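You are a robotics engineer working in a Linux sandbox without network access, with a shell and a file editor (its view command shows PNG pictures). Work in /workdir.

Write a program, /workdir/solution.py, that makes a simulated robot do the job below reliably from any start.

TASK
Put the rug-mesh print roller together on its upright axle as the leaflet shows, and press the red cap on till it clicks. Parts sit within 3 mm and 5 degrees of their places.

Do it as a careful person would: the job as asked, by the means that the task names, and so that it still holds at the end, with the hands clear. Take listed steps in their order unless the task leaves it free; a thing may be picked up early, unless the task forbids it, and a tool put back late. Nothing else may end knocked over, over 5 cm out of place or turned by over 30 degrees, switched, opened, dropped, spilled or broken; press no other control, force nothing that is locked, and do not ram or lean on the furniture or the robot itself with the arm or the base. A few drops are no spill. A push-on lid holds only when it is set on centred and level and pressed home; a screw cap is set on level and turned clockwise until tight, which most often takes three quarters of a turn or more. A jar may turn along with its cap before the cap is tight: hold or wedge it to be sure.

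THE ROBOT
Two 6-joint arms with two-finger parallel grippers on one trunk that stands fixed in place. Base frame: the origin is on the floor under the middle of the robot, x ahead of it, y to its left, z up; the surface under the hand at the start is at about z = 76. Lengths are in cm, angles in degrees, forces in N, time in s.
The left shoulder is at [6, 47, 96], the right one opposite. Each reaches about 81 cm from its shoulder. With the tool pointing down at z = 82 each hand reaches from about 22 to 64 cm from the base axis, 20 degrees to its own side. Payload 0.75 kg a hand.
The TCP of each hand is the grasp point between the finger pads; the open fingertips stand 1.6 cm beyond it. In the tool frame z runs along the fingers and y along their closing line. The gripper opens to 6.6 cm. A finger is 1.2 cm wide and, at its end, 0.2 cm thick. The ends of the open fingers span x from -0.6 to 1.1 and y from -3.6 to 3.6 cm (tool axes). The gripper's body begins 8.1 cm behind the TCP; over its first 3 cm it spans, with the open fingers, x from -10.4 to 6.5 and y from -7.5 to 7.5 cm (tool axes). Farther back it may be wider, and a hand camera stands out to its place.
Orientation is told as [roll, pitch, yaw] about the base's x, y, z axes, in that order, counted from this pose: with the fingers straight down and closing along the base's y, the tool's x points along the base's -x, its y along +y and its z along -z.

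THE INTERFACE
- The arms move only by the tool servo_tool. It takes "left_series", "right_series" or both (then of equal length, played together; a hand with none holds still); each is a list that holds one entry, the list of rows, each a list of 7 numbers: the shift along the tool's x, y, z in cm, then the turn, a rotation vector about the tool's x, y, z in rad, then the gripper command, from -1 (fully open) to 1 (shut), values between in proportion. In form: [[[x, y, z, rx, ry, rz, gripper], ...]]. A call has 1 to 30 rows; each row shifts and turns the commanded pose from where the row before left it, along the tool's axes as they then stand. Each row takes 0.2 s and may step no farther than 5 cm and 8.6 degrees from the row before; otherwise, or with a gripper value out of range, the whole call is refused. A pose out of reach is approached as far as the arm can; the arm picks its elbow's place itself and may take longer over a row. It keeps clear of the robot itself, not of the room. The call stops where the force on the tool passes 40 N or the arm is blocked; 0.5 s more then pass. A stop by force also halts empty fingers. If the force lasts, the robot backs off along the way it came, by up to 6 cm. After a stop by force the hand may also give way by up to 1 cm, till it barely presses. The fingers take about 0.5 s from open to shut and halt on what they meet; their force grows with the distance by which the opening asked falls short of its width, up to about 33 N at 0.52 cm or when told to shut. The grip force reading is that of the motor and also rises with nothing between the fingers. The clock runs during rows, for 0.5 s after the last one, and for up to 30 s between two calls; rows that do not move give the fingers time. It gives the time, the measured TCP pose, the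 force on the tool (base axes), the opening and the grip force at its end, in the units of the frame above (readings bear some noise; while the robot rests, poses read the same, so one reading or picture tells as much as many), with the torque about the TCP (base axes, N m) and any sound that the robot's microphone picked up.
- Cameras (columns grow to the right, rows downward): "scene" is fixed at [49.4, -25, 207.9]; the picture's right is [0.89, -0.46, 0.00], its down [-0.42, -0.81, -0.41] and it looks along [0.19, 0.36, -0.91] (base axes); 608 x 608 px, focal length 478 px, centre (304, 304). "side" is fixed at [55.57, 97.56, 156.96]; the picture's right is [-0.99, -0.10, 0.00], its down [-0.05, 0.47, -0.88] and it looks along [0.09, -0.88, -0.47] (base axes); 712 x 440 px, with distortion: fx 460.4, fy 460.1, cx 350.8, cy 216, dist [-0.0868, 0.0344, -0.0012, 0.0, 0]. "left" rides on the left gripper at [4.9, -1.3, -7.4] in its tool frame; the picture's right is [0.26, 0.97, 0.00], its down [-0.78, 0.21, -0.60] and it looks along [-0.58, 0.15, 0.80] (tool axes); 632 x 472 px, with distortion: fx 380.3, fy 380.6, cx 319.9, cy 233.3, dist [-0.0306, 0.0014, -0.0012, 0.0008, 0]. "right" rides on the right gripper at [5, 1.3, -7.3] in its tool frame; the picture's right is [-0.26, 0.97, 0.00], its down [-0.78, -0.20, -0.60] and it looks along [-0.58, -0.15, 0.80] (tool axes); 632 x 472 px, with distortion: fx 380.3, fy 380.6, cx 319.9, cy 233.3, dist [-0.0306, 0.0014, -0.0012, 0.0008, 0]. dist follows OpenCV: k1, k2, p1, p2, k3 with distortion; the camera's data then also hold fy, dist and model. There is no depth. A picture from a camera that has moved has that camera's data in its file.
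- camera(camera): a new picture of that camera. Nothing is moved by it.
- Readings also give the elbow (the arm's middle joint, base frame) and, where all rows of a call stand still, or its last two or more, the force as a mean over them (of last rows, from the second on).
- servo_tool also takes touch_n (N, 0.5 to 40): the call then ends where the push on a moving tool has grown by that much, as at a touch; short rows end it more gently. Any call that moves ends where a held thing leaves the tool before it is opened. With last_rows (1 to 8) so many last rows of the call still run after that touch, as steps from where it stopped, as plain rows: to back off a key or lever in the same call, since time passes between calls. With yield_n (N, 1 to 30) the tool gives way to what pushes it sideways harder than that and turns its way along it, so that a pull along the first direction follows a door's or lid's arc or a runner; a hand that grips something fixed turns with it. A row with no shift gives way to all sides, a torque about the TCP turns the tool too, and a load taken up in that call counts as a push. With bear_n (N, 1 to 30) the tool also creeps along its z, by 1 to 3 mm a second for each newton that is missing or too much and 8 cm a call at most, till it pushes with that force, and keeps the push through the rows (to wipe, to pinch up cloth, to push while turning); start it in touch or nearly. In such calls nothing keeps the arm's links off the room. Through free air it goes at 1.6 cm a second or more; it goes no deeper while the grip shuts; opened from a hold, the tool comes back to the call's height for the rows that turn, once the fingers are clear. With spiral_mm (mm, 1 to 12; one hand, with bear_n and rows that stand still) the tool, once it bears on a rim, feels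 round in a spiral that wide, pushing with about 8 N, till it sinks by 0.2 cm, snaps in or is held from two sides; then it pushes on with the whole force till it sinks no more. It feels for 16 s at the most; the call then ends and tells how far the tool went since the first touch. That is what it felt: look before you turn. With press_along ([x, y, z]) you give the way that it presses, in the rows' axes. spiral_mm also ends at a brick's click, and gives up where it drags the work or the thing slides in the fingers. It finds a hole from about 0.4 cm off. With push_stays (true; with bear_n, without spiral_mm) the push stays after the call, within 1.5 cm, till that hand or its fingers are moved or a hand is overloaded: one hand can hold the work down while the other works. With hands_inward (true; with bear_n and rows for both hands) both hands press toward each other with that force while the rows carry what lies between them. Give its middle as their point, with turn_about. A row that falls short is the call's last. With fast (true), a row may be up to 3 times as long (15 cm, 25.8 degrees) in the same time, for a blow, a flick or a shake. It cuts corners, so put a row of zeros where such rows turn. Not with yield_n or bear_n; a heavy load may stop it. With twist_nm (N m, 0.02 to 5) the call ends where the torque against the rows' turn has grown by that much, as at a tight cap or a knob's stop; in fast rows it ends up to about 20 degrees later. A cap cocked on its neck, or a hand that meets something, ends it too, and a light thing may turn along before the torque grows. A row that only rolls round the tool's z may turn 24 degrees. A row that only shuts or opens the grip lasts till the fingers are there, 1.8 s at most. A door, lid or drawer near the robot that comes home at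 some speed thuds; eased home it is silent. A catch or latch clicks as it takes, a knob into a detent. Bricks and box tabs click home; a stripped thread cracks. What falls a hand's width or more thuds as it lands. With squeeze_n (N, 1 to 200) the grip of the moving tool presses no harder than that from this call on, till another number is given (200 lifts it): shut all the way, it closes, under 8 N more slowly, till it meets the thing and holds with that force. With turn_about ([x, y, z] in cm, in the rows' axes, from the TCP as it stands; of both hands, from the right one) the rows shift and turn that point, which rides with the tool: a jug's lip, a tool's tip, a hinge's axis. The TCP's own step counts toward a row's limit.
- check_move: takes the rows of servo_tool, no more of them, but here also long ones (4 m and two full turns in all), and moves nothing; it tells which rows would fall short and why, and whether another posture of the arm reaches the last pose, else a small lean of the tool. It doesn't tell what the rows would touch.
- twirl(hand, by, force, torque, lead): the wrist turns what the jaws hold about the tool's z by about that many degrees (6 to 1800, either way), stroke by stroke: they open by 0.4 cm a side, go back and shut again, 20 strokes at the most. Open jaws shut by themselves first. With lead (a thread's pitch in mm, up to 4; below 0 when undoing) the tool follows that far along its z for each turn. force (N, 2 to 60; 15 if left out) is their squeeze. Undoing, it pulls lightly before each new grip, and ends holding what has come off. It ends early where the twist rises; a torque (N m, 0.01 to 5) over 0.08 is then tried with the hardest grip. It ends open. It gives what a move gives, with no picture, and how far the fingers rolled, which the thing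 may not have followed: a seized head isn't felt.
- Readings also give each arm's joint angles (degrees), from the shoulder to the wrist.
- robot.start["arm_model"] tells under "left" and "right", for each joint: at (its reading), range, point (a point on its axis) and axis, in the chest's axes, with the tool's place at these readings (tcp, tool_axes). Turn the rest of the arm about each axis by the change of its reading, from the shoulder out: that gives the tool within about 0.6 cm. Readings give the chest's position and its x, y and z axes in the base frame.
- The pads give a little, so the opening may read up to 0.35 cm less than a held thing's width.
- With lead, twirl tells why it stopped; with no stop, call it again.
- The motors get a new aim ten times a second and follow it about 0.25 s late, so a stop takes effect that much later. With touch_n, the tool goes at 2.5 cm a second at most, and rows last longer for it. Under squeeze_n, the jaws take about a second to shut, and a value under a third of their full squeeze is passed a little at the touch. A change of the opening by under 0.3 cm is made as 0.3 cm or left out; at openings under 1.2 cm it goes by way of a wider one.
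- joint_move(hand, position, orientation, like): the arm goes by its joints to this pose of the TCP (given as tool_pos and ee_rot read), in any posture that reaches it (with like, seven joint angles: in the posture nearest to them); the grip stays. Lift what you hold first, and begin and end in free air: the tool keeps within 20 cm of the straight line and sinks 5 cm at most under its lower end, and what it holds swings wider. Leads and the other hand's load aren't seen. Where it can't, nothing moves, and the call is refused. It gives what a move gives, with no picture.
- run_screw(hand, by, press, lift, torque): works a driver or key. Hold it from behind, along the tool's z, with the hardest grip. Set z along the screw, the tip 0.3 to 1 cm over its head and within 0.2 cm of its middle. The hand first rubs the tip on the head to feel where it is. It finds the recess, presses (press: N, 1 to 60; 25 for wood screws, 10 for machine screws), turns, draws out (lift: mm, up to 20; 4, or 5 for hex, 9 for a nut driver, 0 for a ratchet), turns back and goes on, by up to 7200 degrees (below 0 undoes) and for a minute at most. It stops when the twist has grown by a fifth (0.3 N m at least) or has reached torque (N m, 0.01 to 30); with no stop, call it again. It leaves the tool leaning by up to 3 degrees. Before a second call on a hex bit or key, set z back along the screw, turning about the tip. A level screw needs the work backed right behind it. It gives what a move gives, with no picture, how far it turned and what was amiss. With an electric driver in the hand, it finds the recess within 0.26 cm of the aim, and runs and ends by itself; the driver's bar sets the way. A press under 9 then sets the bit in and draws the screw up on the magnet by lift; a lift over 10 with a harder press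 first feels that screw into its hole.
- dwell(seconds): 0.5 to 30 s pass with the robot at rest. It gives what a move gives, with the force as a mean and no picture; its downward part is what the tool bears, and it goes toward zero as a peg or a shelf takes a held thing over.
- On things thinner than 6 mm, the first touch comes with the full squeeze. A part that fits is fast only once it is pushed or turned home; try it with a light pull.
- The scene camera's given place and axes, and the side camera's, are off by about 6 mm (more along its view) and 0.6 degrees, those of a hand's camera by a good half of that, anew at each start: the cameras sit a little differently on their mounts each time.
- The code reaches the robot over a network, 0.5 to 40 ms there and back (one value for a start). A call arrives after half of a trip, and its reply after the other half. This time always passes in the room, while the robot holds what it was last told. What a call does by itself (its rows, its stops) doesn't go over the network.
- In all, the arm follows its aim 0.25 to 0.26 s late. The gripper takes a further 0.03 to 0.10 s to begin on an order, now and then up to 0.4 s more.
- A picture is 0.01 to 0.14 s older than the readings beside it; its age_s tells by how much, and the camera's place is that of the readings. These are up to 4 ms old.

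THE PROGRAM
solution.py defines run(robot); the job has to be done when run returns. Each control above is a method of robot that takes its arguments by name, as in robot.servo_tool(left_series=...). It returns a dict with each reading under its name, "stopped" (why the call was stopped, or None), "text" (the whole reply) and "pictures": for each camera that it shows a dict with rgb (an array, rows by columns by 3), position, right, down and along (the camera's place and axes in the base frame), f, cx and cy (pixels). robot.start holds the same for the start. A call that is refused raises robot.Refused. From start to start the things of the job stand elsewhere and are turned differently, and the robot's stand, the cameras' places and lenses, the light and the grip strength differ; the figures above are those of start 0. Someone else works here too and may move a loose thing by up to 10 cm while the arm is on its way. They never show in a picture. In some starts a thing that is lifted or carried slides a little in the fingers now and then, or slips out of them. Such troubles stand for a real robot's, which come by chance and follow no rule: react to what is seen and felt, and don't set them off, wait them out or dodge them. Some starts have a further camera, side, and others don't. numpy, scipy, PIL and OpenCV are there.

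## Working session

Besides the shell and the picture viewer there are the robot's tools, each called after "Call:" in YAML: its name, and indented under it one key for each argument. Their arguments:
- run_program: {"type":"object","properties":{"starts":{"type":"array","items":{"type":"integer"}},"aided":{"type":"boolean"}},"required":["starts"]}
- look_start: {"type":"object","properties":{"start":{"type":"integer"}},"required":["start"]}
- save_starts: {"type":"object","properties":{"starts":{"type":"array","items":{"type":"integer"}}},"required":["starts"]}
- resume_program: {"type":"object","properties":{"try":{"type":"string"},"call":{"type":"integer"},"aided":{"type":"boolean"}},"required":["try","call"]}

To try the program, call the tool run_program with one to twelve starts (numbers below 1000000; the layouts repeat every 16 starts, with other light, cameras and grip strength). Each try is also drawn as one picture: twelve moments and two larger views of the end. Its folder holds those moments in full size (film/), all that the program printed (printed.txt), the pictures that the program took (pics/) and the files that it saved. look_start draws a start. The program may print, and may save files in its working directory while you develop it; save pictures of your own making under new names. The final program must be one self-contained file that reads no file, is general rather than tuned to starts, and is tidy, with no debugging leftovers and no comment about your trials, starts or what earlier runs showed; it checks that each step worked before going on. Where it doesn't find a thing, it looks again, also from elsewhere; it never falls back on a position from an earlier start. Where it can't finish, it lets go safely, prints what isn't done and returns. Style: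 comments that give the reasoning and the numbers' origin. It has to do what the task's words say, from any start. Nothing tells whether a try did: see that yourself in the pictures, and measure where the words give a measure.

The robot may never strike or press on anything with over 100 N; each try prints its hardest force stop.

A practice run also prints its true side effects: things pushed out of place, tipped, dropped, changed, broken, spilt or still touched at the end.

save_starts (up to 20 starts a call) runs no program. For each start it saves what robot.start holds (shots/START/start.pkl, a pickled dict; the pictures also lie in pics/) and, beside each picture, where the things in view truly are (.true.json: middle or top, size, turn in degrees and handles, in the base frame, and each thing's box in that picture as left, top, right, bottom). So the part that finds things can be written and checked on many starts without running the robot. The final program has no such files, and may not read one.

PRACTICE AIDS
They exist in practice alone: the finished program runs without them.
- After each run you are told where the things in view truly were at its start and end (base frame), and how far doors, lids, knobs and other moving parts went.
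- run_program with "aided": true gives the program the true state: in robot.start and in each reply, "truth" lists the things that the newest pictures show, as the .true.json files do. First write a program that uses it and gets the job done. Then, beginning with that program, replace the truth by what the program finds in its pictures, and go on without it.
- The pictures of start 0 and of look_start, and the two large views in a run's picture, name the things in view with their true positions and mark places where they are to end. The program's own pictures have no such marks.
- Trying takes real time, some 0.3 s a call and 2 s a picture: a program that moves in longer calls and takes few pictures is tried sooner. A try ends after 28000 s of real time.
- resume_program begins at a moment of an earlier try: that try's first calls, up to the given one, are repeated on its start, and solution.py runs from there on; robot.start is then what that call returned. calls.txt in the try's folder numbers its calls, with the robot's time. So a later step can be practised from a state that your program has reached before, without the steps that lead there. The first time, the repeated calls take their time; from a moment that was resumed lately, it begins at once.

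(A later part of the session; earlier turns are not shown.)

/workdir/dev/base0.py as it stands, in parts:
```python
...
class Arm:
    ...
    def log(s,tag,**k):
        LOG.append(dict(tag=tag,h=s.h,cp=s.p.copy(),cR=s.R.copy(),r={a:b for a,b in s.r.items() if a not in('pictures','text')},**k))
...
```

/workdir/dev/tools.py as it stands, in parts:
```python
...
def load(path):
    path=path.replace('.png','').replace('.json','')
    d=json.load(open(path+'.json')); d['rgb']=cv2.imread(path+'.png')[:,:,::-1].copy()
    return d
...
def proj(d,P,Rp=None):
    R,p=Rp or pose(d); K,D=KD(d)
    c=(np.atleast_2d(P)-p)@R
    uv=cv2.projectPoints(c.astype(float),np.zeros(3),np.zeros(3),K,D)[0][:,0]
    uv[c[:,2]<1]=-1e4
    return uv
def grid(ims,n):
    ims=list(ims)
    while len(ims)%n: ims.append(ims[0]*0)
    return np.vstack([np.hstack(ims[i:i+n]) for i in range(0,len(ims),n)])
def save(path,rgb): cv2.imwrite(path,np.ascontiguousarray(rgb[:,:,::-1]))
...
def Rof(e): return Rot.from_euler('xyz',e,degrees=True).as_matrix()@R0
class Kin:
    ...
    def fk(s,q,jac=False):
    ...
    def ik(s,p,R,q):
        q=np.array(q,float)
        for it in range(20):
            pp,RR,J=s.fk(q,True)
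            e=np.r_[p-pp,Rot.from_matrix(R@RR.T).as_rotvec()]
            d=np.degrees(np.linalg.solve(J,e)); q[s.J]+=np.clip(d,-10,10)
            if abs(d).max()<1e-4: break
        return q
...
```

Call:
run_program:
  starts: [1,2,4,5,7,8,10,12,13,14,15]
  aided: true

```text
start 1: the program ran to its end; ended at 43 s after 39 calls; force stops 0; side effects: none; picture: runs/006_start1/film.png
truly, at the start (base frame, cm): roller end disc middle [45.4, 12.7, 77.3], turned 100.0 degrees; wooden roller core middle [32.7, -3.4, 79.9], turned -169.0 degrees; mesh roller sleeve middle [30.2, 16.2, 79.4], turned -106.0 degrees; roller end disc middle [39.6, -18.6, 77.3], turned 90.0 degrees; red axle cap middle [47.2, -12.9, 77.6], turned 2.0 degrees; roller frame middle [44.0, 0.2, 82.0], turned -90.0 degrees; roller project board middle [41.5, 5.0, 79.5], turned -90.0 degrees; brayer roller middle [60.0, -31.5, 77.5], turned to 0.3 degrees (shut 0.0, open 360.0); brayer middle [59.5, -38.1, 77.1], turned 86.0 degrees; gear stamp middle [71.5, -30.5, 77.3], turned -86.0 degrees; rug grip mesh middle [61.9, 32.6, 76.1], its own corners [[59.6, 35.9, 76.1], [58.5, 30.5, 76.1], [64.6, 29.2, 76.1], [65.7, 34.7, 76.1]], 100% lying open; clock stamp middle [71.0, -38.0, 77.3], turned -97.0 degrees
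truly, at the end (base frame, cm): roller end disc middle [45.4, 12.7, 77.3], turned 100.0 degrees; wooden roller core middle [32.7, -3.4, 79.9], turned -169.0 degrees; mesh roller sleeve middle [30.2, 16.2, 79.4], turned -106.0 degrees; roller end disc middle [39.6, -18.6, 77.3], turned 90.0 degrees; red axle cap middle [47.2, -12.9, 77.6], turned 2.0 degrees; sponge middle [59.5, 44.0, 77.4]; brayer middle [59.5, -38.1, 77.1], turned 86.0 degrees; brayer roller middle [60.0, -31.5, 77.5], turned to 0.3 degrees (shut 0.0, open 360.0); rug grip mesh middle [61.9, 32.6, 76.1], its own corners [[59.6, 35.9, 76.1], [58.5, 30.5, 76.1], [64.6, 29.2, 76.1], [65.7, 34.7, 76.1]], 100% lying open
truly, parts that move: brayer roller turns from 0 (shut) to 360 (open) degrees: 0.3 at the start, 0.3 to 0.3 on the way, 0.3 at the end
far right [39.53966499 -6.71491316 97.16088497]

start 2: the program ran to its end; ended at 41 s after 39 calls; force stops 0; side effects: none; picture: runs/006_start2/film.png
truly, at the start (base frame, cm): roller end disc middle [48.9, -5.8, 77.3], turned -84.0 degrees; wooden roller core middle [35.2, -13.0, 79.9], turned 128.0 degrees; mesh roller sleeve middle [48.4, 21.3, 79.4], turned 22.0 degrees; roller end disc middle [34.8, -5.8, 77.3], turned 87.0 degrees; red axle cap middle [32.6, 13.2, 77.6], turned 64.0 degrees; roller frame middle [44.0, -9.8, 82.0], turned -90.0 degrees; roller project board middle [41.5, -5.0, 79.5], turned -90.0 degrees; rug grip mesh middle [61.9, 22.6, 76.1], its own corners [[59.6, 25.9, 76.1], [58.5, 20.4, 76.1], [64.6, 19.2, 76.1], [65.7, 24.7, 76.1]], 100% lying open; sponge middle [59.5, 34.0, 77.4]
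truly, at the end (base frame, cm): roller end disc middle [48.9, -5.8, 77.3], turned -84.0 degrees; wooden roller core middle [35.2, -13.0, 79.9], turned 128.0 degrees; mesh roller sleeve middle [48.4, 21.3, 79.4], turned 22.0 degrees; roller end disc middle [34.8, -5.8, 77.3], turned 87.0 degrees; red axle cap middle [32.6, 13.2, 77.6], turned 64.0 degrees; roller frame middle [44.0, -9.8, 82.0], turned -90.0 degrees; sponge middle [59.5, 34.0, 77.4]; brayer roller middle [60.0, -41.5, 77.5], turned to 0.3 degrees (shut 0.0, open 360.0); brayer middle [59.5, -48.1, 77.1], turned 86.0 degrees; roller project board middle [41.5, -5.0, 79.5], turned -90.0 degrees
truly, parts that move: brayer roller turns from 0 (shut) to 360 (open) degrees: 0.3 at the start, 0.3 to 0.3 on the way, 0.3 at the end; teal paint flip lid turns from 0 (shut) to 160 (open) degrees: -0 at the start, -0 to -0 on the way, -0 at the end; white paint flip lid turns from 0 (shut) to 160 (open) degrees: -0 at the start, -0 to -0 on the way, -0 at the end
far left [39.53966499  6.71491316 97.16088497]

start 4: the program ran to its end; ended at 42 s after 39 calls; force stops 0; side effects: none; picture: runs/006_start4/film.png
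truly, at the start (base frame, cm): roller end disc middle [50.4, 6.9, 77.3], turned -134.0 degrees; wooden roller core middle [52.2, -8.6, 79.0], turned -139.0 degrees; mesh roller sleeve middle [52.3, 20.0, 79.0], turned -56.0 degrees; roller end disc middle [30.8, 4.0, 76.9], turned 95.0 degrees; red axle cap middle [33.6, -4.1, 77.6], turned 90.0 degrees; roller frame middle [44.0, -9.8, 82.0], turned -90.0 degrees; roller project board middle [41.5, -5.0, 79.5], turned -90.0 degrees; rug grip mesh middle [61.9, 22.6, 76.1], its own corners [[59.6, 25.9, 76.1], [58.5, 20.5, 76.1], [64.6, 19.2, 76.1], [65.7, 24.7, 76.1]], 100% lying open
truly, at the end (base frame, cm): roller end disc middle [50.4, 6.9, 77.3], turned -134.0 degrees; wooden roller core middle [52.2, -8.6, 79.0], turned -139.0 degrees; mesh roller sleeve middle [52.3, 20.0, 79.0], turned -56.0 degrees; roller end disc middle [30.8, 4.0, 76.9], turned 95.0 degrees; red axle cap middle [33.6, -4.1, 77.6], turned 90.0 degrees; roller frame middle [44.0, -9.8, 82.0], turned -90.0 degrees; sponge middle [59.5, 34.0, 77.4]; brayer roller middle [60.0, -41.5, 77.5], turned to 0.3 degrees (shut 0.0, open 360.0); brayer middle [59.5, -48.1, 77.1], turned 86.0 degrees; roller project board middle [41.5, -5.0, 79.5], turned -90.0 degrees
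truly, parts that move: brayer roller turns from 0 (shut) to 360 (open) degrees: 0.3 at the start, 0.3 to 0.3 on the way, 0.3 at the end; teal paint flip lid turns from 0 (shut) to 160 (open) degrees: -0 at the start, -0 to -0 on the way, -0 at the end; white paint flip lid turns from 0 (shut) to 160 (open) degrees: -0 at the start, -0 to -0 on the way, -0 at the end
far left [39.53966499  6.71491316 97.16088497]

start 5: the program ran to its end; ended at 43 s after 39 calls; force stops 0; side effects: none; picture: runs/006_start5/film.png
truly, at the start (base frame, cm): roller end disc middle [52.5, 18.0, 76.4], turned 83.0 degrees; wooden roller core middle [45.5, 13.8, 79.9], turned -151.0 degrees; mesh roller sleeve middle [35.9, 13.2, 79.9], turned 108.0 degrees; roller end disc middle [50.8, 3.3, 77.2], turned -139.0 degrees; red axle cap middle [34.2, -10.9, 77.6], turned -43.0 degrees; roller frame middle [44.0, 0.2, 82.0], turned -90.0 degrees; roller project board middle [41.5, 5.0, 79.5], turned -90.0 degrees; rug grip mesh middle [61.9, 32.6, 76.1], its own corners [[59.6, 35.9, 76.1], [58.5, 30.4, 76.1], [64.6, 29.2, 76.1], [65.7, 34.7, 76.1]], 100% lying open; sponge middle [59.5, 44.0, 77.4]
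truly, at the end (base frame, cm): roller end disc middle [52.5, 18.0, 76.4], turned 83.0 degrees; wooden roller core middle [45.5, 13.8, 79.9], turned -151.0 degrees; mesh roller sleeve middle [35.9, 13.2, 79.9], turned 108.0 degrees; roller end disc middle [50.8, 3.3, 77.2], turned -139.0 degrees; red axle cap middle [34.2, -10.9, 77.6], turned -43.0 degrees; brayer middle [59.5, -38.1, 77.1], turned 86.0 degrees; sponge middle [59.5, 44.0, 77.4]; brayer roller middle [60.0, -31.5, 77.5], turned to 0.3 degrees (shut 0.0, open 360.0)
truly, parts that move: brayer roller turns from 0 (shut) to 360 (open) degrees: 0.3 at the start, 0.3 to 0.3 on the way, 0.3 at the end; white paint flip lid turns from 0 (shut) to 160 (open) degrees: -0 at the start, -0 to -0 on the way, -0 at the end; teal paint flip lid turns from 0 (shut) to 160 (open) degrees: -0 at the start, -0 to -0 on the way, -0 at the end
far right [39.53966499 -6.71491316 97.16088497]

start 7: the program ran to its end; ended at 44 s after 41 calls; force stops 0; side effects: none; picture: runs/006_start7/film.png
truly, at the start (base frame, cm): roller end disc middle [31.9, 3.1, 77.1], turned -54.0 degrees; wooden roller core middle [33.9, -6.3, 79.9], turned 104.0 degrees; mesh roller sleeve middle [55.6, -10.1, 78.0], turned 91.0 degrees; roller end disc middle [35.9, 9.2, 77.3], turned 94.0 degrees; red axle cap middle [42.4, -17.1, 77.6], turned -83.0 degrees; roller frame middle [44.0, -4.8, 82.0], turned -90.0 degrees; roller project board middle [41.5, 0.0, 79.5], turned -90.0 degrees; brayer roller middle [60.0, -36.5, 77.5], turned to 0.3 degrees (shut 0.0, open 360.0); brayer middle [59.5, -43.1, 77.1], turned 86.0 degrees; rug grip mesh middle [61.9, 27.6, 76.1], its own corners [[59.6,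 30.9, 76.1], [58.5, 25.4, 76.1], [64.6, 24.2, 76.1], [65.7, 29.7, 76.1]], 100% lying open; gear stamp middle [71.5, -35.5, 77.3], turned -86.0 degrees
truly, at the end (base frame, cm): roller end disc middle [31.9, 3.1, 77.1], turned -54.0 degrees; wooden roller core middle [33.9, -6.3, 79.9], turned 104.0 degrees; mesh roller sleeve middle [55.6, -10.1, 78.0], turned 91.0 degrees; roller end disc middle [35.9, 9.2, 77.3], turned 94.0 degrees; red axle cap middle [42.4, -17.1, 77.6], turned -83.0 degrees; roller frame middle [44.0, -4.8, 82.0], turned -90.0 degrees; sponge middle [59.5, 39.0, 77.4]; brayer roller middle [60.0, -36.5, 77.5], turned to 0.3 degrees (shut 0.0, open 360.0); brayer middle [59.5, -43.1, 77.1], turned 86.0 degrees
truly, parts that move: brayer roller turns from 0 (shut) to 360 (open) degrees: 0.3 at the start, 0.3 to 0.3 on the way, 0.3 at the end; teal paint flip lid turns from 0 (shut) to 160 (open) degrees: -0 at the start, -0 to -0 on the way, -0 at the end; white paint flip lid turns from 0 (shut) to 160 (open) degrees: -0 at the start, -0 to -0 on the way, -0 at the end

start 8: the program ran to its end; ended at 41 s after 39 calls; force stops 0; side effects: none; picture: runs/006_start8/film.png
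truly, at the start (base frame, cm): roller end disc middle [49.3, 8.0, 77.3], turned -112.0 degrees; wooden roller core middle [39.4, 2.5, 79.9], turned 12.0 degrees; mesh roller sleeve middle [46.9, 17.2, 79.9], turned -127.0 degrees; roller end disc middle [32.0, -1.6, 77.1], turned -140.0 degrees; red axle cap middle [39.0, -12.3, 77.6], turned -38.0 degrees; roller frame middle [44.0, -9.8, 82.0], turned -90.0 degrees; roller project board middle [41.5, -5.0, 79.5], turned -90.0 degrees
truly, at the end (base frame, cm): roller end disc middle [49.3, 8.0, 77.3], turned -112.0 degrees; wooden roller core middle [39.4, 2.5, 79.9], turned 12.0 degrees; mesh roller sleeve middle [46.9, 17.2, 79.9], turned -127.0 degrees; roller end disc middle [32.0, -1.6, 77.1], turned -140.0 degrees; red axle cap middle [39.0, -12.3, 77.6], turned -38.0 degrees; roller frame middle [44.0, -9.8, 82.0], turned -90.0 degrees; sponge middle [59.5, 34.0, 77.4]; brayer roller middle [60.0, -41.5, 77.5], turned to 0.3 degrees (shut 0.0, open 360.0); brayer middle [59.5, -48.1, 77.1], turned 86.0 degrees; roller project board middle [41.5, -5.0, 79.5], turned -90.0 degrees
truly, parts that move: brayer roller turns from 0 (shut) to 360 (open) degrees: 0.3 at the start, 0.3 to 0.3 on the way, 0.3 at the end
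far left [39.53966499  6.71491316 97.16088497]

start 10: the program ran to its end; ended at 43 s after 41 calls; force stops 0; side effects: none; picture: runs/006_start10/film.png
truly, at the start (base frame, cm): roller end disc middle [34.0, -20.1, 77.3], turned 155.0 degrees; wooden roller core middle [44.8, 4.0, 79.9], turned -21.0 degrees; mesh roller sleeve middle [29.6, -14.0, 79.9], turned -85.0 degrees; roller end disc middle [26.2, -4.1, 76.9], turned 67.0 degrees; red axle cap middle [35.4, 2.2, 77.6], turned 43.0 degrees; roller frame middle [39.0, -4.8, 82.0], turned -90.0 degrees; roller project board middle [36.5, 0.0, 79.5], turned -90.0 degrees; brayer roller middle [55.0, -36.5, 77.5], turned to 0.3 degrees (shut 0.0, open 360.0); brayer middle [54.5, -43.1, 77.1], turned 86.0 degrees
truly, at the end (base frame, cm): roller end disc middle [34.0, -20.1, 77.3], turned 155.0 degrees; wooden roller core middle [44.8, 4.0, 79.9], turned -21.0 degrees; mesh roller sleeve middle [29.6, -14.0, 79.9], turned -85.0 degrees; roller end disc middle [26.2, -4.1, 76.9], turned 67.0 degrees; red axle cap middle [35.4, 2.2, 77.6], turned 43.0 degrees; brayer roller middle [55.0, -36.5, 77.5], turned to 0.3 degrees (shut 0.0, open 360.0); brayer middle [54.5, -43.1, 77.1], turned 86.0 degrees; sponge middle [54.5, 39.0, 77.4]; roller frame middle [39.0, -4.8, 82.0], turned -90.0 degrees; rug grip mesh middle [56.9, 27.6, 76.1], its own corners [[54.6, 30.9, 76.1], [53.5, 25.4, 76.1], [59.6, 24.2, 76.1], [60.7, 29.7, 76.1]], 100% lying open
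truly, parts that move: brayer roller turns from 0 (shut) to 360 (open) degrees: 0.3 at the start, 0.3 to 0.3 on the way, 0.3 at the end

start 12: the program ran to its end; ended at 38 s after 35 calls; force stops 0; side effects: none; picture: runs/006_start12/film.png
truly, at the start (base frame, cm): roller end disc middle [35.6, 17.0, 76.9], turned -24.0 degrees; wooden roller core middle [54.3, 14.5, 79.9], turned -94.0 degrees; mesh roller sleeve middle [38.7, 7.5, 79.9], turned 74.0 degrees; roller end disc middle [38.5, -15.4, 76.9], turned -60.0 degrees; red axle cap middle [35.9, 1.0, 76.7], turned 77.0 degrees; roller frame middle [49.0, 5.2, 82.0], turned -90.0 degrees; roller project board middle [46.5, 10.0, 79.5], turned -90.0 degrees
truly, at the end (base frame, cm): roller end disc middle [35.6, 17.0, 76.9], turned -24.0 degrees; wooden roller core middle [54.3, 14.5, 79.9], turned -94.0 degrees; mesh roller sleeve middle [38.7, 7.5, 79.9], turned 74.0 degrees; roller end disc middle [38.5, -15.4, 76.9], turned -60.0 degrees; red axle cap middle [35.9, 1.0, 76.7], turned 77.0 degrees; roller project board middle [46.5, 10.0, 79.5], turned -90.0 degrees
truly, parts that move: brayer roller turns from 0 (shut) to 360 (open) degrees: 0.3 at the start, 0.3 to 0.3 on the way, 0.3 at the end
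far right [ 40.60439402  -4.01393622 100.43479919]
far right [44.53966499 -1.71491316 97.16088497]
far right [29.13771566 10.6496245  95.74755024]

start 13: the program ran to its end; ended at 46 s after 41 calls; force stops 0; side effects: none; picture: runs/006_start13/film.png
truly, at the start (base frame, cm): roller end disc middle [38.4, -20.3, 77.3], turned 86.0 degrees; wooden roller core middle [51.7, 9.2, 77.7], turned 85.0 degrees; mesh roller sleeve middle [43.6, -7.4, 79.9], turned 179.0 degrees; roller end disc middle [29.8, 0.2, 77.3], turned 177.0 degrees; red axle cap middle [43.9, 3.9, 77.6], turned -68.0 degrees; roller frame middle [39.0, -4.8, 82.0], turned -90.0 degrees; roller project board middle [36.5, 0.0, 79.5], turned -90.0 degrees; brayer roller middle [55.0, -36.5, 77.5], turned to 0.3 degrees (shut 0.0, open 360.0)
truly, at the end (base frame, cm): roller end disc middle [38.4, -20.3, 77.3], turned 86.0 degrees; wooden roller core middle [51.7, 9.2, 77.7], turned 85.0 degrees; mesh roller sleeve middle [43.6, -7.4, 79.9], turned 179.0 degrees; roller end disc middle [29.8, 0.2, 77.3], turned 177.0 degrees; red axle cap middle [43.9, 3.9, 77.6], turned -68.0 degrees; sponge middle [54.5, 39.0, 77.4]; brayer roller middle [55.0, -36.5, 77.5], turned to 0.3 degrees (shut 0.0, open 360.0); brayer middle [54.5, -43.1, 77.1], turned 86.0 degrees; roller frame middle [39.0, -4.8, 82.0], turned -90.0 degrees; rug grip mesh middle [56.9, 27.6, 76.1], its own corners [[54.6, 30.9, 76.1], [53.5, 25.4, 76.1], [59.6, 24.2, 76.1], [60.7, 29.7, 76.1]], 100% lying open
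truly, parts that move: brayer roller turns from 0 (shut) to 360 (open) degrees: 0.3 at the start, 0.3 to 0.3 on the way, 0.3 at the end; white paint flip lid turns from 0 (shut) to 160 (open) degrees: -0 at the start, -0 to -0 on the way, -0 at the end; teal paint flip lid turns from 0 (shut) to 160 (open) degrees: -0 at the start, -0 to -0 on the way, -0 at the end

start 14: the program ran to its end; ended at 41 s after 39 calls; force stops 0; side effects: none; picture: runs/006_start14/film.png
truly, at the start (base frame, cm): roller end disc middle [30.8, 15.2, 76.9], turned -36.0 degrees; wooden roller core middle [39.8, -13.3, 79.9], turned -177.0 degrees; mesh roller sleeve middle [48.7, 17.7, 79.9], turned 121.0 degrees; roller end disc middle [38.2, -2.2, 77.3], turned 161.0 degrees; red axle cap middle [31.1, -9.6, 76.8], turned 94.0 degrees; roller frame middle [44.0, -9.8, 82.0], turned -90.0 degrees; roller project board middle [41.5, -5.0, 79.5], turned -90.0 degrees; rug grip mesh middle [61.9, 22.6, 76.1], its own corners [[59.6, 25.9, 76.1], [58.5, 20.5, 76.1], [64.6, 19.2, 76.1], [65.7, 24.7, 76.1]], 100% lying open; sponge middle [59.5, 34.0, 77.4]
truly, at the end (base frame, cm): roller end disc middle [30.8, 15.2, 76.9], turned -36.0 degrees; wooden roller core middle [39.8, -13.3, 79.9], turned -177.0 degrees; mesh roller sleeve middle [48.7, 17.7, 79.9], turned 121.0 degrees; roller end disc middle [38.2, -2.2, 77.3], turned 161.0 degrees; red axle cap middle [31.1, -9.6, 76.8], turned 94.0 degrees; roller frame middle [44.0, -9.8, 82.0], turned -90.0 degrees; sponge middle [59.5, 34.0, 77.4]; brayer roller middle [60.0, -41.5, 77.5], turned to 0.3 degrees (shut 0.0, open 360.0); brayer middle [59.5, -48.1, 77.1], turned 86.0 degrees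; roller project board middle [41.5, -5.0, 79.5], turned -90.0 degrees
truly, parts that move: brayer roller turns from 0 (shut) to 360 (open) degrees: 0.3 at the start, 0.3 to 0.3 on the way, 0.3 at the end
far left [39.53966499  6.71491316 97.16088497]

start 15: the program ran to its end; ended at 44 s after 41 calls; force stops 0; side effects: none; picture: runs/006_start15/film.png
truly, at the start (base frame, cm): roller end disc middle [46.6, -9.8, 77.0], turned -131.0 degrees; wooden roller core middle [51.8, 13.2, 77.7], turned -84.0 degrees; mesh roller sleeve middle [28.8, 8.7, 79.9], turned 35.0 degrees; roller end disc middle [33.8, 0.8, 77.3], turned 44.0 degrees; red axle cap middle [34.9, 6.0, 77.6], turned -136.0 degrees; roller frame middle [39.0, -4.8, 82.0], turned -90.0 degrees; roller project board middle [36.5, 0.0, 79.5], turned -90.0 degrees; rug grip mesh middle [56.9, 27.6, 76.1], its own corners [[54.6, 30.9, 76.1], [53.5, 25.5, 76.1], [59.6, 24.2, 76.1], [60.7, 29.7, 76.1]], 100% lying open; sponge middle [54.5, 39.0, 77.4]
truly, at the end (base frame, cm): roller end disc middle [46.6, -9.8, 77.0], turned -131.0 degrees; wooden roller core middle [51.8, 13.2, 77.7], turned -84.0 degrees; mesh roller sleeve middle [28.8, 8.7, 79.9], turned 35.0 degrees; roller end disc middle [33.8, 0.8, 77.3], turned 44.0 degrees; red axle cap middle [34.9, 6.0, 77.6], turned -136.0 degrees; sponge middle [54.5, 39.0, 77.4]; brayer roller middle [55.0, -36.5, 77.5], turned to 0.3 degrees (shut 0.0, open 360.0); brayer middle [54.5, -43.1, 77.1], turned 86.0 degrees; roller frame middle [39.0, -4.8, 82.0], turned -90.0 degrees; rug grip mesh middle [56.9, 27.6, 76.1], its own corners [[54.6, 30.9, 76.1], [53.5, 25.5, 76.1], [59.6, 24.2, 76.1], [60.7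, 29.7, 76.1]], 100% lying open
truly, parts that move: brayer roller turns from 0 (shut) to 360 (open) degrees: 0.3 at the start, 0.3 to 0.3 on the way, 0.3 at the end; teal paint flip lid turns from 0 (shut) to 160 (open) degrees: -0 at the start, -0 to -0 on the way, -0 at the end
```

```bash
cd /workdir; cat > tmp/t5.py <<'E'
import sys; sys.path.insert(0,'dev')
from tools import *
rows=[]
for s in [1,2,4,5,7,8,10,12,13,14,15]:
    L=pickle.load(open(f'runs/006_start{s}/log.pkl','rb'))
    E=[e for e in L['log'] if e['tag']=='pic' and e['name'].startswith('part')]
    E.sort(key=lambda e:e['name'])
    rows+= [e['pic']['rgb'][40:240,190:450] for e in E]
rows=rows
save('tmp/a.png',np.hstack([grid(rows[:30],5),grid(rows[30:]+[rows[0]*0]*5,5)]))
L=pickle.load(open(f'runs/006_start13/log.pkl','rb'))
E=[e for e in L['log'] if e['tag']=='pic' and e['name'] in('survey','axle')]
save('tmp/b.png',cv2.resize(grid([e['pic']['rgb'] for e in E[:12]],4),None,fx=.75,fy=.75,interpolation=cv2.INTER_AREA))
E
python3 tmp/t5.py
```

```text
(no output)
```

View /workdir/tmp/a.png

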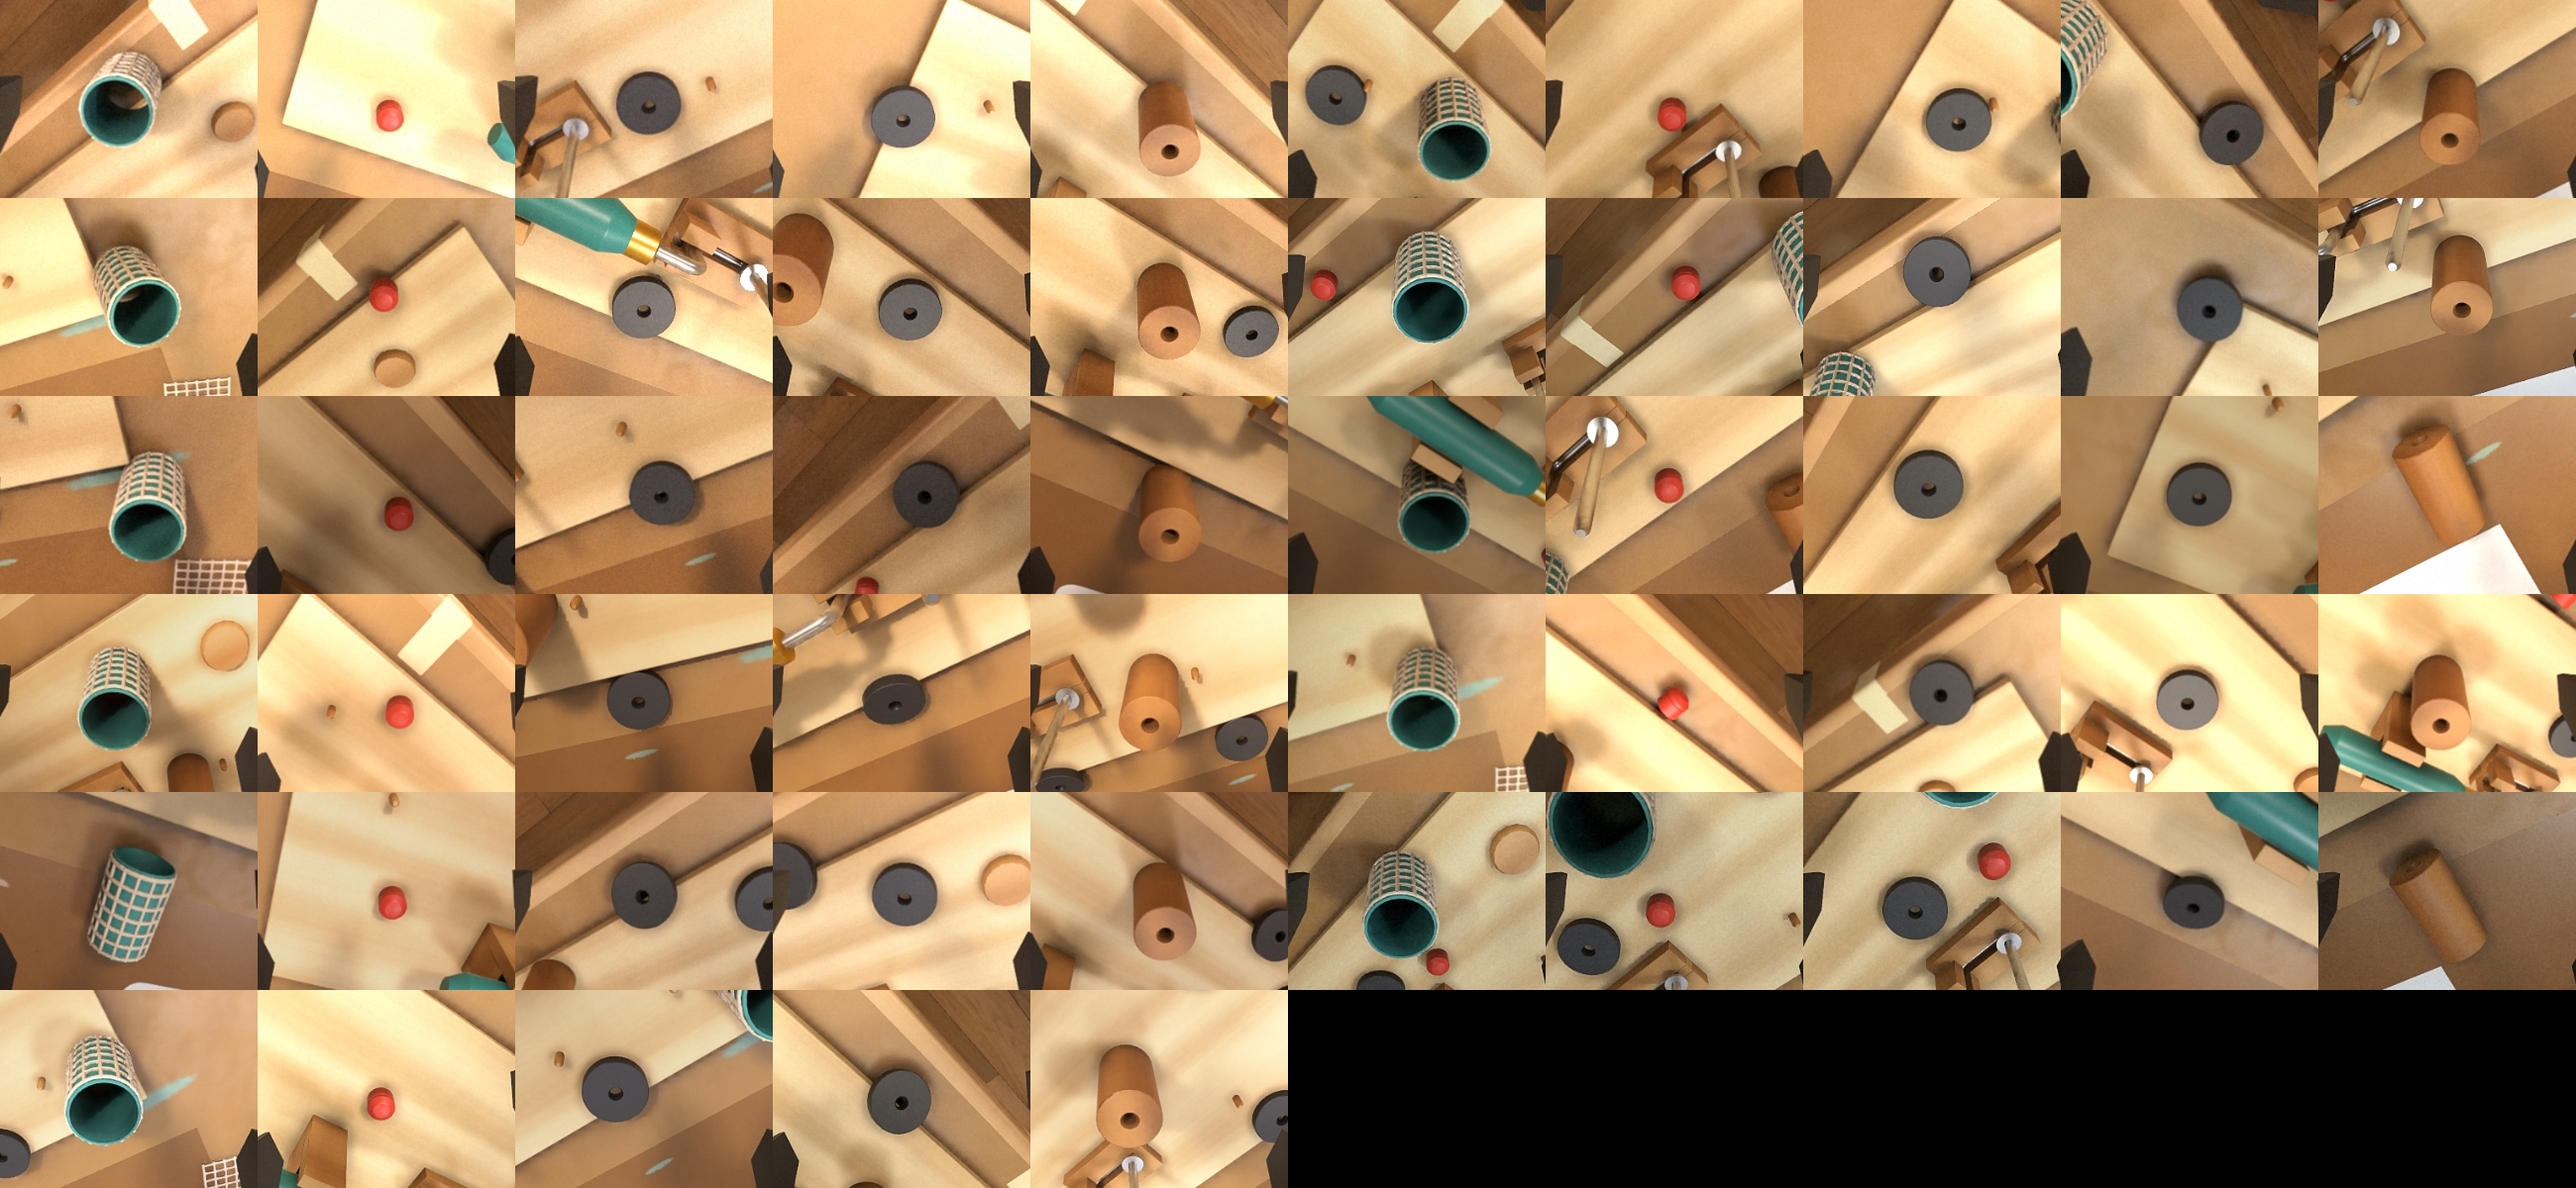

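View /workdir/tmp/b.png

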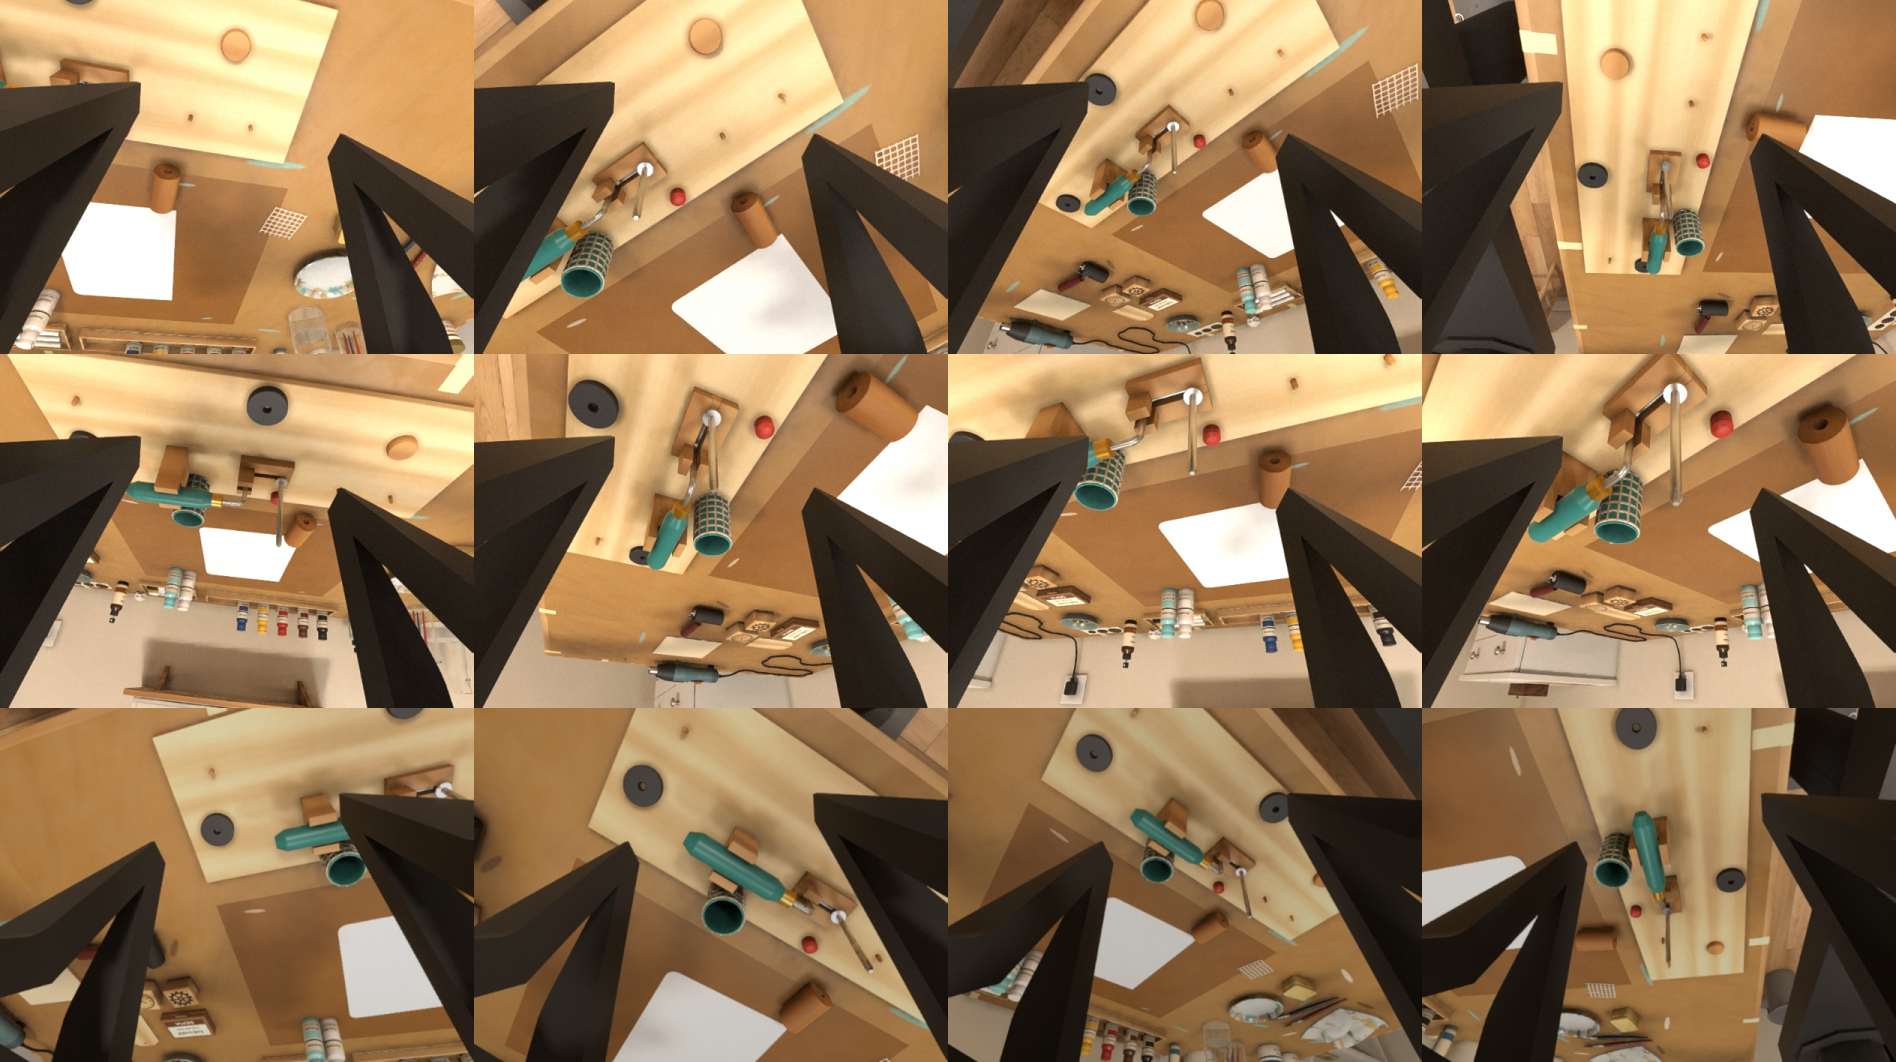

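```bash
cd /workdir; cat > tmp/t6.py <<'E'
import sys; sys.path.insert(0,'dev')
from tools import *
np.set_printoptions(linewidth=250,suppress=True,precision=2)
for run in ['003_start3','003_start6','006_start7','006_start13']:
  L=pickle.load(open(f'runs/{run}/log.pkl','rb'))
  for h in ('left','right'):
    k=Kin(L['start'],h); X=[];Y=[];V=[];prev=None
    for e in L['log']:
        if e['tag']!='move' or e['h']!=h: continue
        q=np.array(e['r'][h+'_joint angles']); qc=k.ik(e['cp'],e['cR'],q); qm=k.ik(np.array(e['r'][h+'_tool_pos']),Rof(e['r'][h+'_ee_rot']),q)
        _,_,J=k.fk(q,True); tau=J[:3].T@np.array(e['r'][h+'_contact_force'])/100+J[3:].T@np.array(e['r'][h+'_torque'])
        X.append(np.radians(qc-qm)[k.J]);Y.append(tau); V.append((qc-prev)[k.J] if prev is not None else np.zeros(6)); prev=qc
    X=np.array(X);Y=np.array(Y);V=np.array(V)
    f=[np.polyfit(X[:,j],Y[:,j],1) for j in range(6)]
    print(run,h,'K',np.array([-a[0] for a in f]),'zero at',np.degrees([-a[1]/a[0] for a in f]),'res',np.array([np.std(Y[:,j]-np.polyval(f[j],X[:,j])) for j in range(6)]))
    print('      tau+',np.array([np.median(-Y[V[:,j]>2,j]) for j in range(6)]),'tau-',np.array([np.median(-Y[V[:,j]<-2,j]) for j in range(6)]),'lag+',np.degrees([np.median(X[V[:,j]>2,j]) for j in range(6)]),'lag-',np.degrees([np.median(X[V[:,j]<-2,j]) for j in range(6)]))
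E
python3 tmp/t6.py
cat > tmp/t7.py <<'E'
import sys; sys.path.insert(0,'dev')
from tools import *
# orthographic views of the fixture at several heights, from ground-truth poses
L=pickle.load(open('runs/003_start6/log.pkl','rb')); G=pickle.load(open('runs/003_start6/gt.pkl','rb')); E=[e for e in L['log'] if e['tag']=='pic']
b=np.array([36.5,0,76.]); s=40
def rect(i,f,u,v):
    U,V=np.meshgrid(np.arange(u[0]*s,u[1]*s)/s,np.arange(v[1]*s,v[0]*s,-1)/s)
    P=np.stack(f(U,V),-1).reshape(-1,3)+b; uv=proj(E[i]['pic'],P,G[i][:2]).reshape(*U.shape,2).astype(np.float32)
    im=cv2.remap(E[i]['pic']['rgb'],uv[...,0],uv[...,1],cv2.INTER_CUBIC)
    im[::s,::s]=(0,0,255); im[1::s,::s]=(0,0,255);im[::s,1::s]=(0,0,255);im[1::s,1::s]=(0,0,255)
    for k in range(u[0],u[1],2): cv2.putText(im,str(k),((k-u[0])*s,12),0,.45,(0,0,255))
    for k in range(v[0],v[1],2): cv2.putText(im,str(k),(0,(v[1]-k)*s),0,.45,(0,0,255))
    return im
save('tmp/a.png',np.vstack([rect(29,lambda U,V:(U*0+2.5,U,V),(-16,7),(0,12)),rect(6,lambda U,V:(U*0+2.5,U,V),(-16,7),(0,12))]))
E
python3 tmp/t7.py
```

```text
003_start3 left K [ 70.25  77.32 266.86  24.11  30.71   7.82] zero at [-0.07  0.26 -0.14  0.03  0.58  0.04] res [0.32 0.93 1.48 0.11 1.29 0.06]
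      tau+ [ 0.51 -0.31  1.96 -0.1  -1.52  0.07] tau- [-0.15 -1.26 -2.87  0.11  0.74 -0.08] lag+ [ 0.19  0.55  0.14 -0.    0.    0.24] lag- [-0.17 -0.84 -0.71  0.16 -0.08 -0.24]
003_start3 right K [ 46.57  45.12 309.8    4.24 -32.55   7.62] zero at [ 0.04  0.33  0.06  0.42 -0.72  0.21] res [0.28 1.14 1.38 0.17 1.7  0.04]
      tau+ [ 0.3  -0.97  2.76 -0.25 -1.84  0.05] tau- [-0.4  -0.34 -3.72  0.01  1.31 -0.09] lag+ [ 0.15  0.28  0.42  0.08 -0.02  0.35] lag- [-0.2  -1.11 -0.51  0.03 -0.47 -0.25]
003_start6 left K [ 35.07  26.2  159.02   3.43  23.95   4.02] zero at [0.05 0.8  0.02 1.64 0.61 0.34] res [0.32 1.02 1.86 0.18 1.44 0.08]
      tau+ [ 0.15 -0.66  2.68 -0.15 -1.72  0.07] tau- [-0.22 -0.27 -3.21 -0.03  0.47 -0.11] lag+ [-0.04  0.56  0.49 -0.21  0.15  0.22] lag- [-0.25 -0.68 -0.58  0.13 -0.32 -0.31]
003_start6 right K [ 66.22  39.92 162.75  12.8  -48.76   8.48] zero at [ 0.    0.28 -0.11  0.51 -0.02 -0.12] res [0.38 1.03 1.91 0.15 1.62 0.06]
      tau+ [ 0.08 -0.57  2.46 -0.18 -1.77  0.07] tau- [-0.2  -0.55 -3.16  0.04  1.6  -0.07] lag+ [0.12 0.4  0.32 0.31 0.29 0.09] lag- [-0.23 -0.88 -0.8   0.45 -0.19 -0.39]
006_start7 left K [ 43.47 -16.12 286.43  -1.93  75.02   8.  ] zero at [-0.03 -1.55 -0.31 -0.65  0.42  0.13] res [0.38 0.32 1.62 0.13 1.97 0.07]
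      tau+ [ 0.26 -0.6   2.62 -0.   -0.57  0.08] tau- [-0.28 -0.42 -3.35 -0.11  0.38 -0.1 ] lag+ [ 0.18  0.48 -0.09 -0.05  0.35  0.2 ] lag- [-0.19 -0.74 -0.71  0.08  0.12 -0.58]
006_start7 right K [ -5.94 -41.53 222.26   5.62 183.61   7.39] zero at [ 0.94 -0.94  0.17  0.41  0.17 -0.  ] res [0.4  0.63 2.88 0.18 1.76 0.07]
      tau+ [ 0.22 -1.13  2.89  0.05 -2.58  0.09] tau- [-0.08  0.1  -3.76 -0.16  1.87 -0.06] lag+ [ 0.17  0.09  0.04  0.51 -0.07  0.28] lag- [-0.18 -0.73 -0.05  0.59  0.05 -0.37]
006_start13 left K [ 39.58 -29.92 314.73   5.87 229.08   6.11] zero at [-0.03 -0.75 -0.2   0.57  0.31  0.02] res [0.36 0.52 1.75 0.16 1.68 0.07]
      tau+ [ 0.18 -0.9   2.44 -0.05 -2.45  0.11] tau- [-0.14 -0.21 -3.46 -0.22  0.62 -0.05] lag+ [-0.03  0.41 -0.1  -0.09  0.04 -0.08] lag- [-0.04 -0.11 -0.7   0.26  0.18 -0.51]
006_start13 right K [ -1.18 -28.97 348.29   6.55 204.34  14.33] zero at [ 4.99 -0.39 -0.12  0.67  0.29  0.21] res [0.41 0.56 1.27 0.2  1.68 0.08]
      tau+ [ 0.3  -0.84  2.1  -0.1  -2.43  0.11] tau- [-0.13  0.17 -3.5  -0.16  0.35 -0.13] lag+ [ 0.17  0.4   0.08  0.05 -0.01  0.23] lag- [-0.03 -0.34 -0.6   0.3   0.16 -0.09]
```

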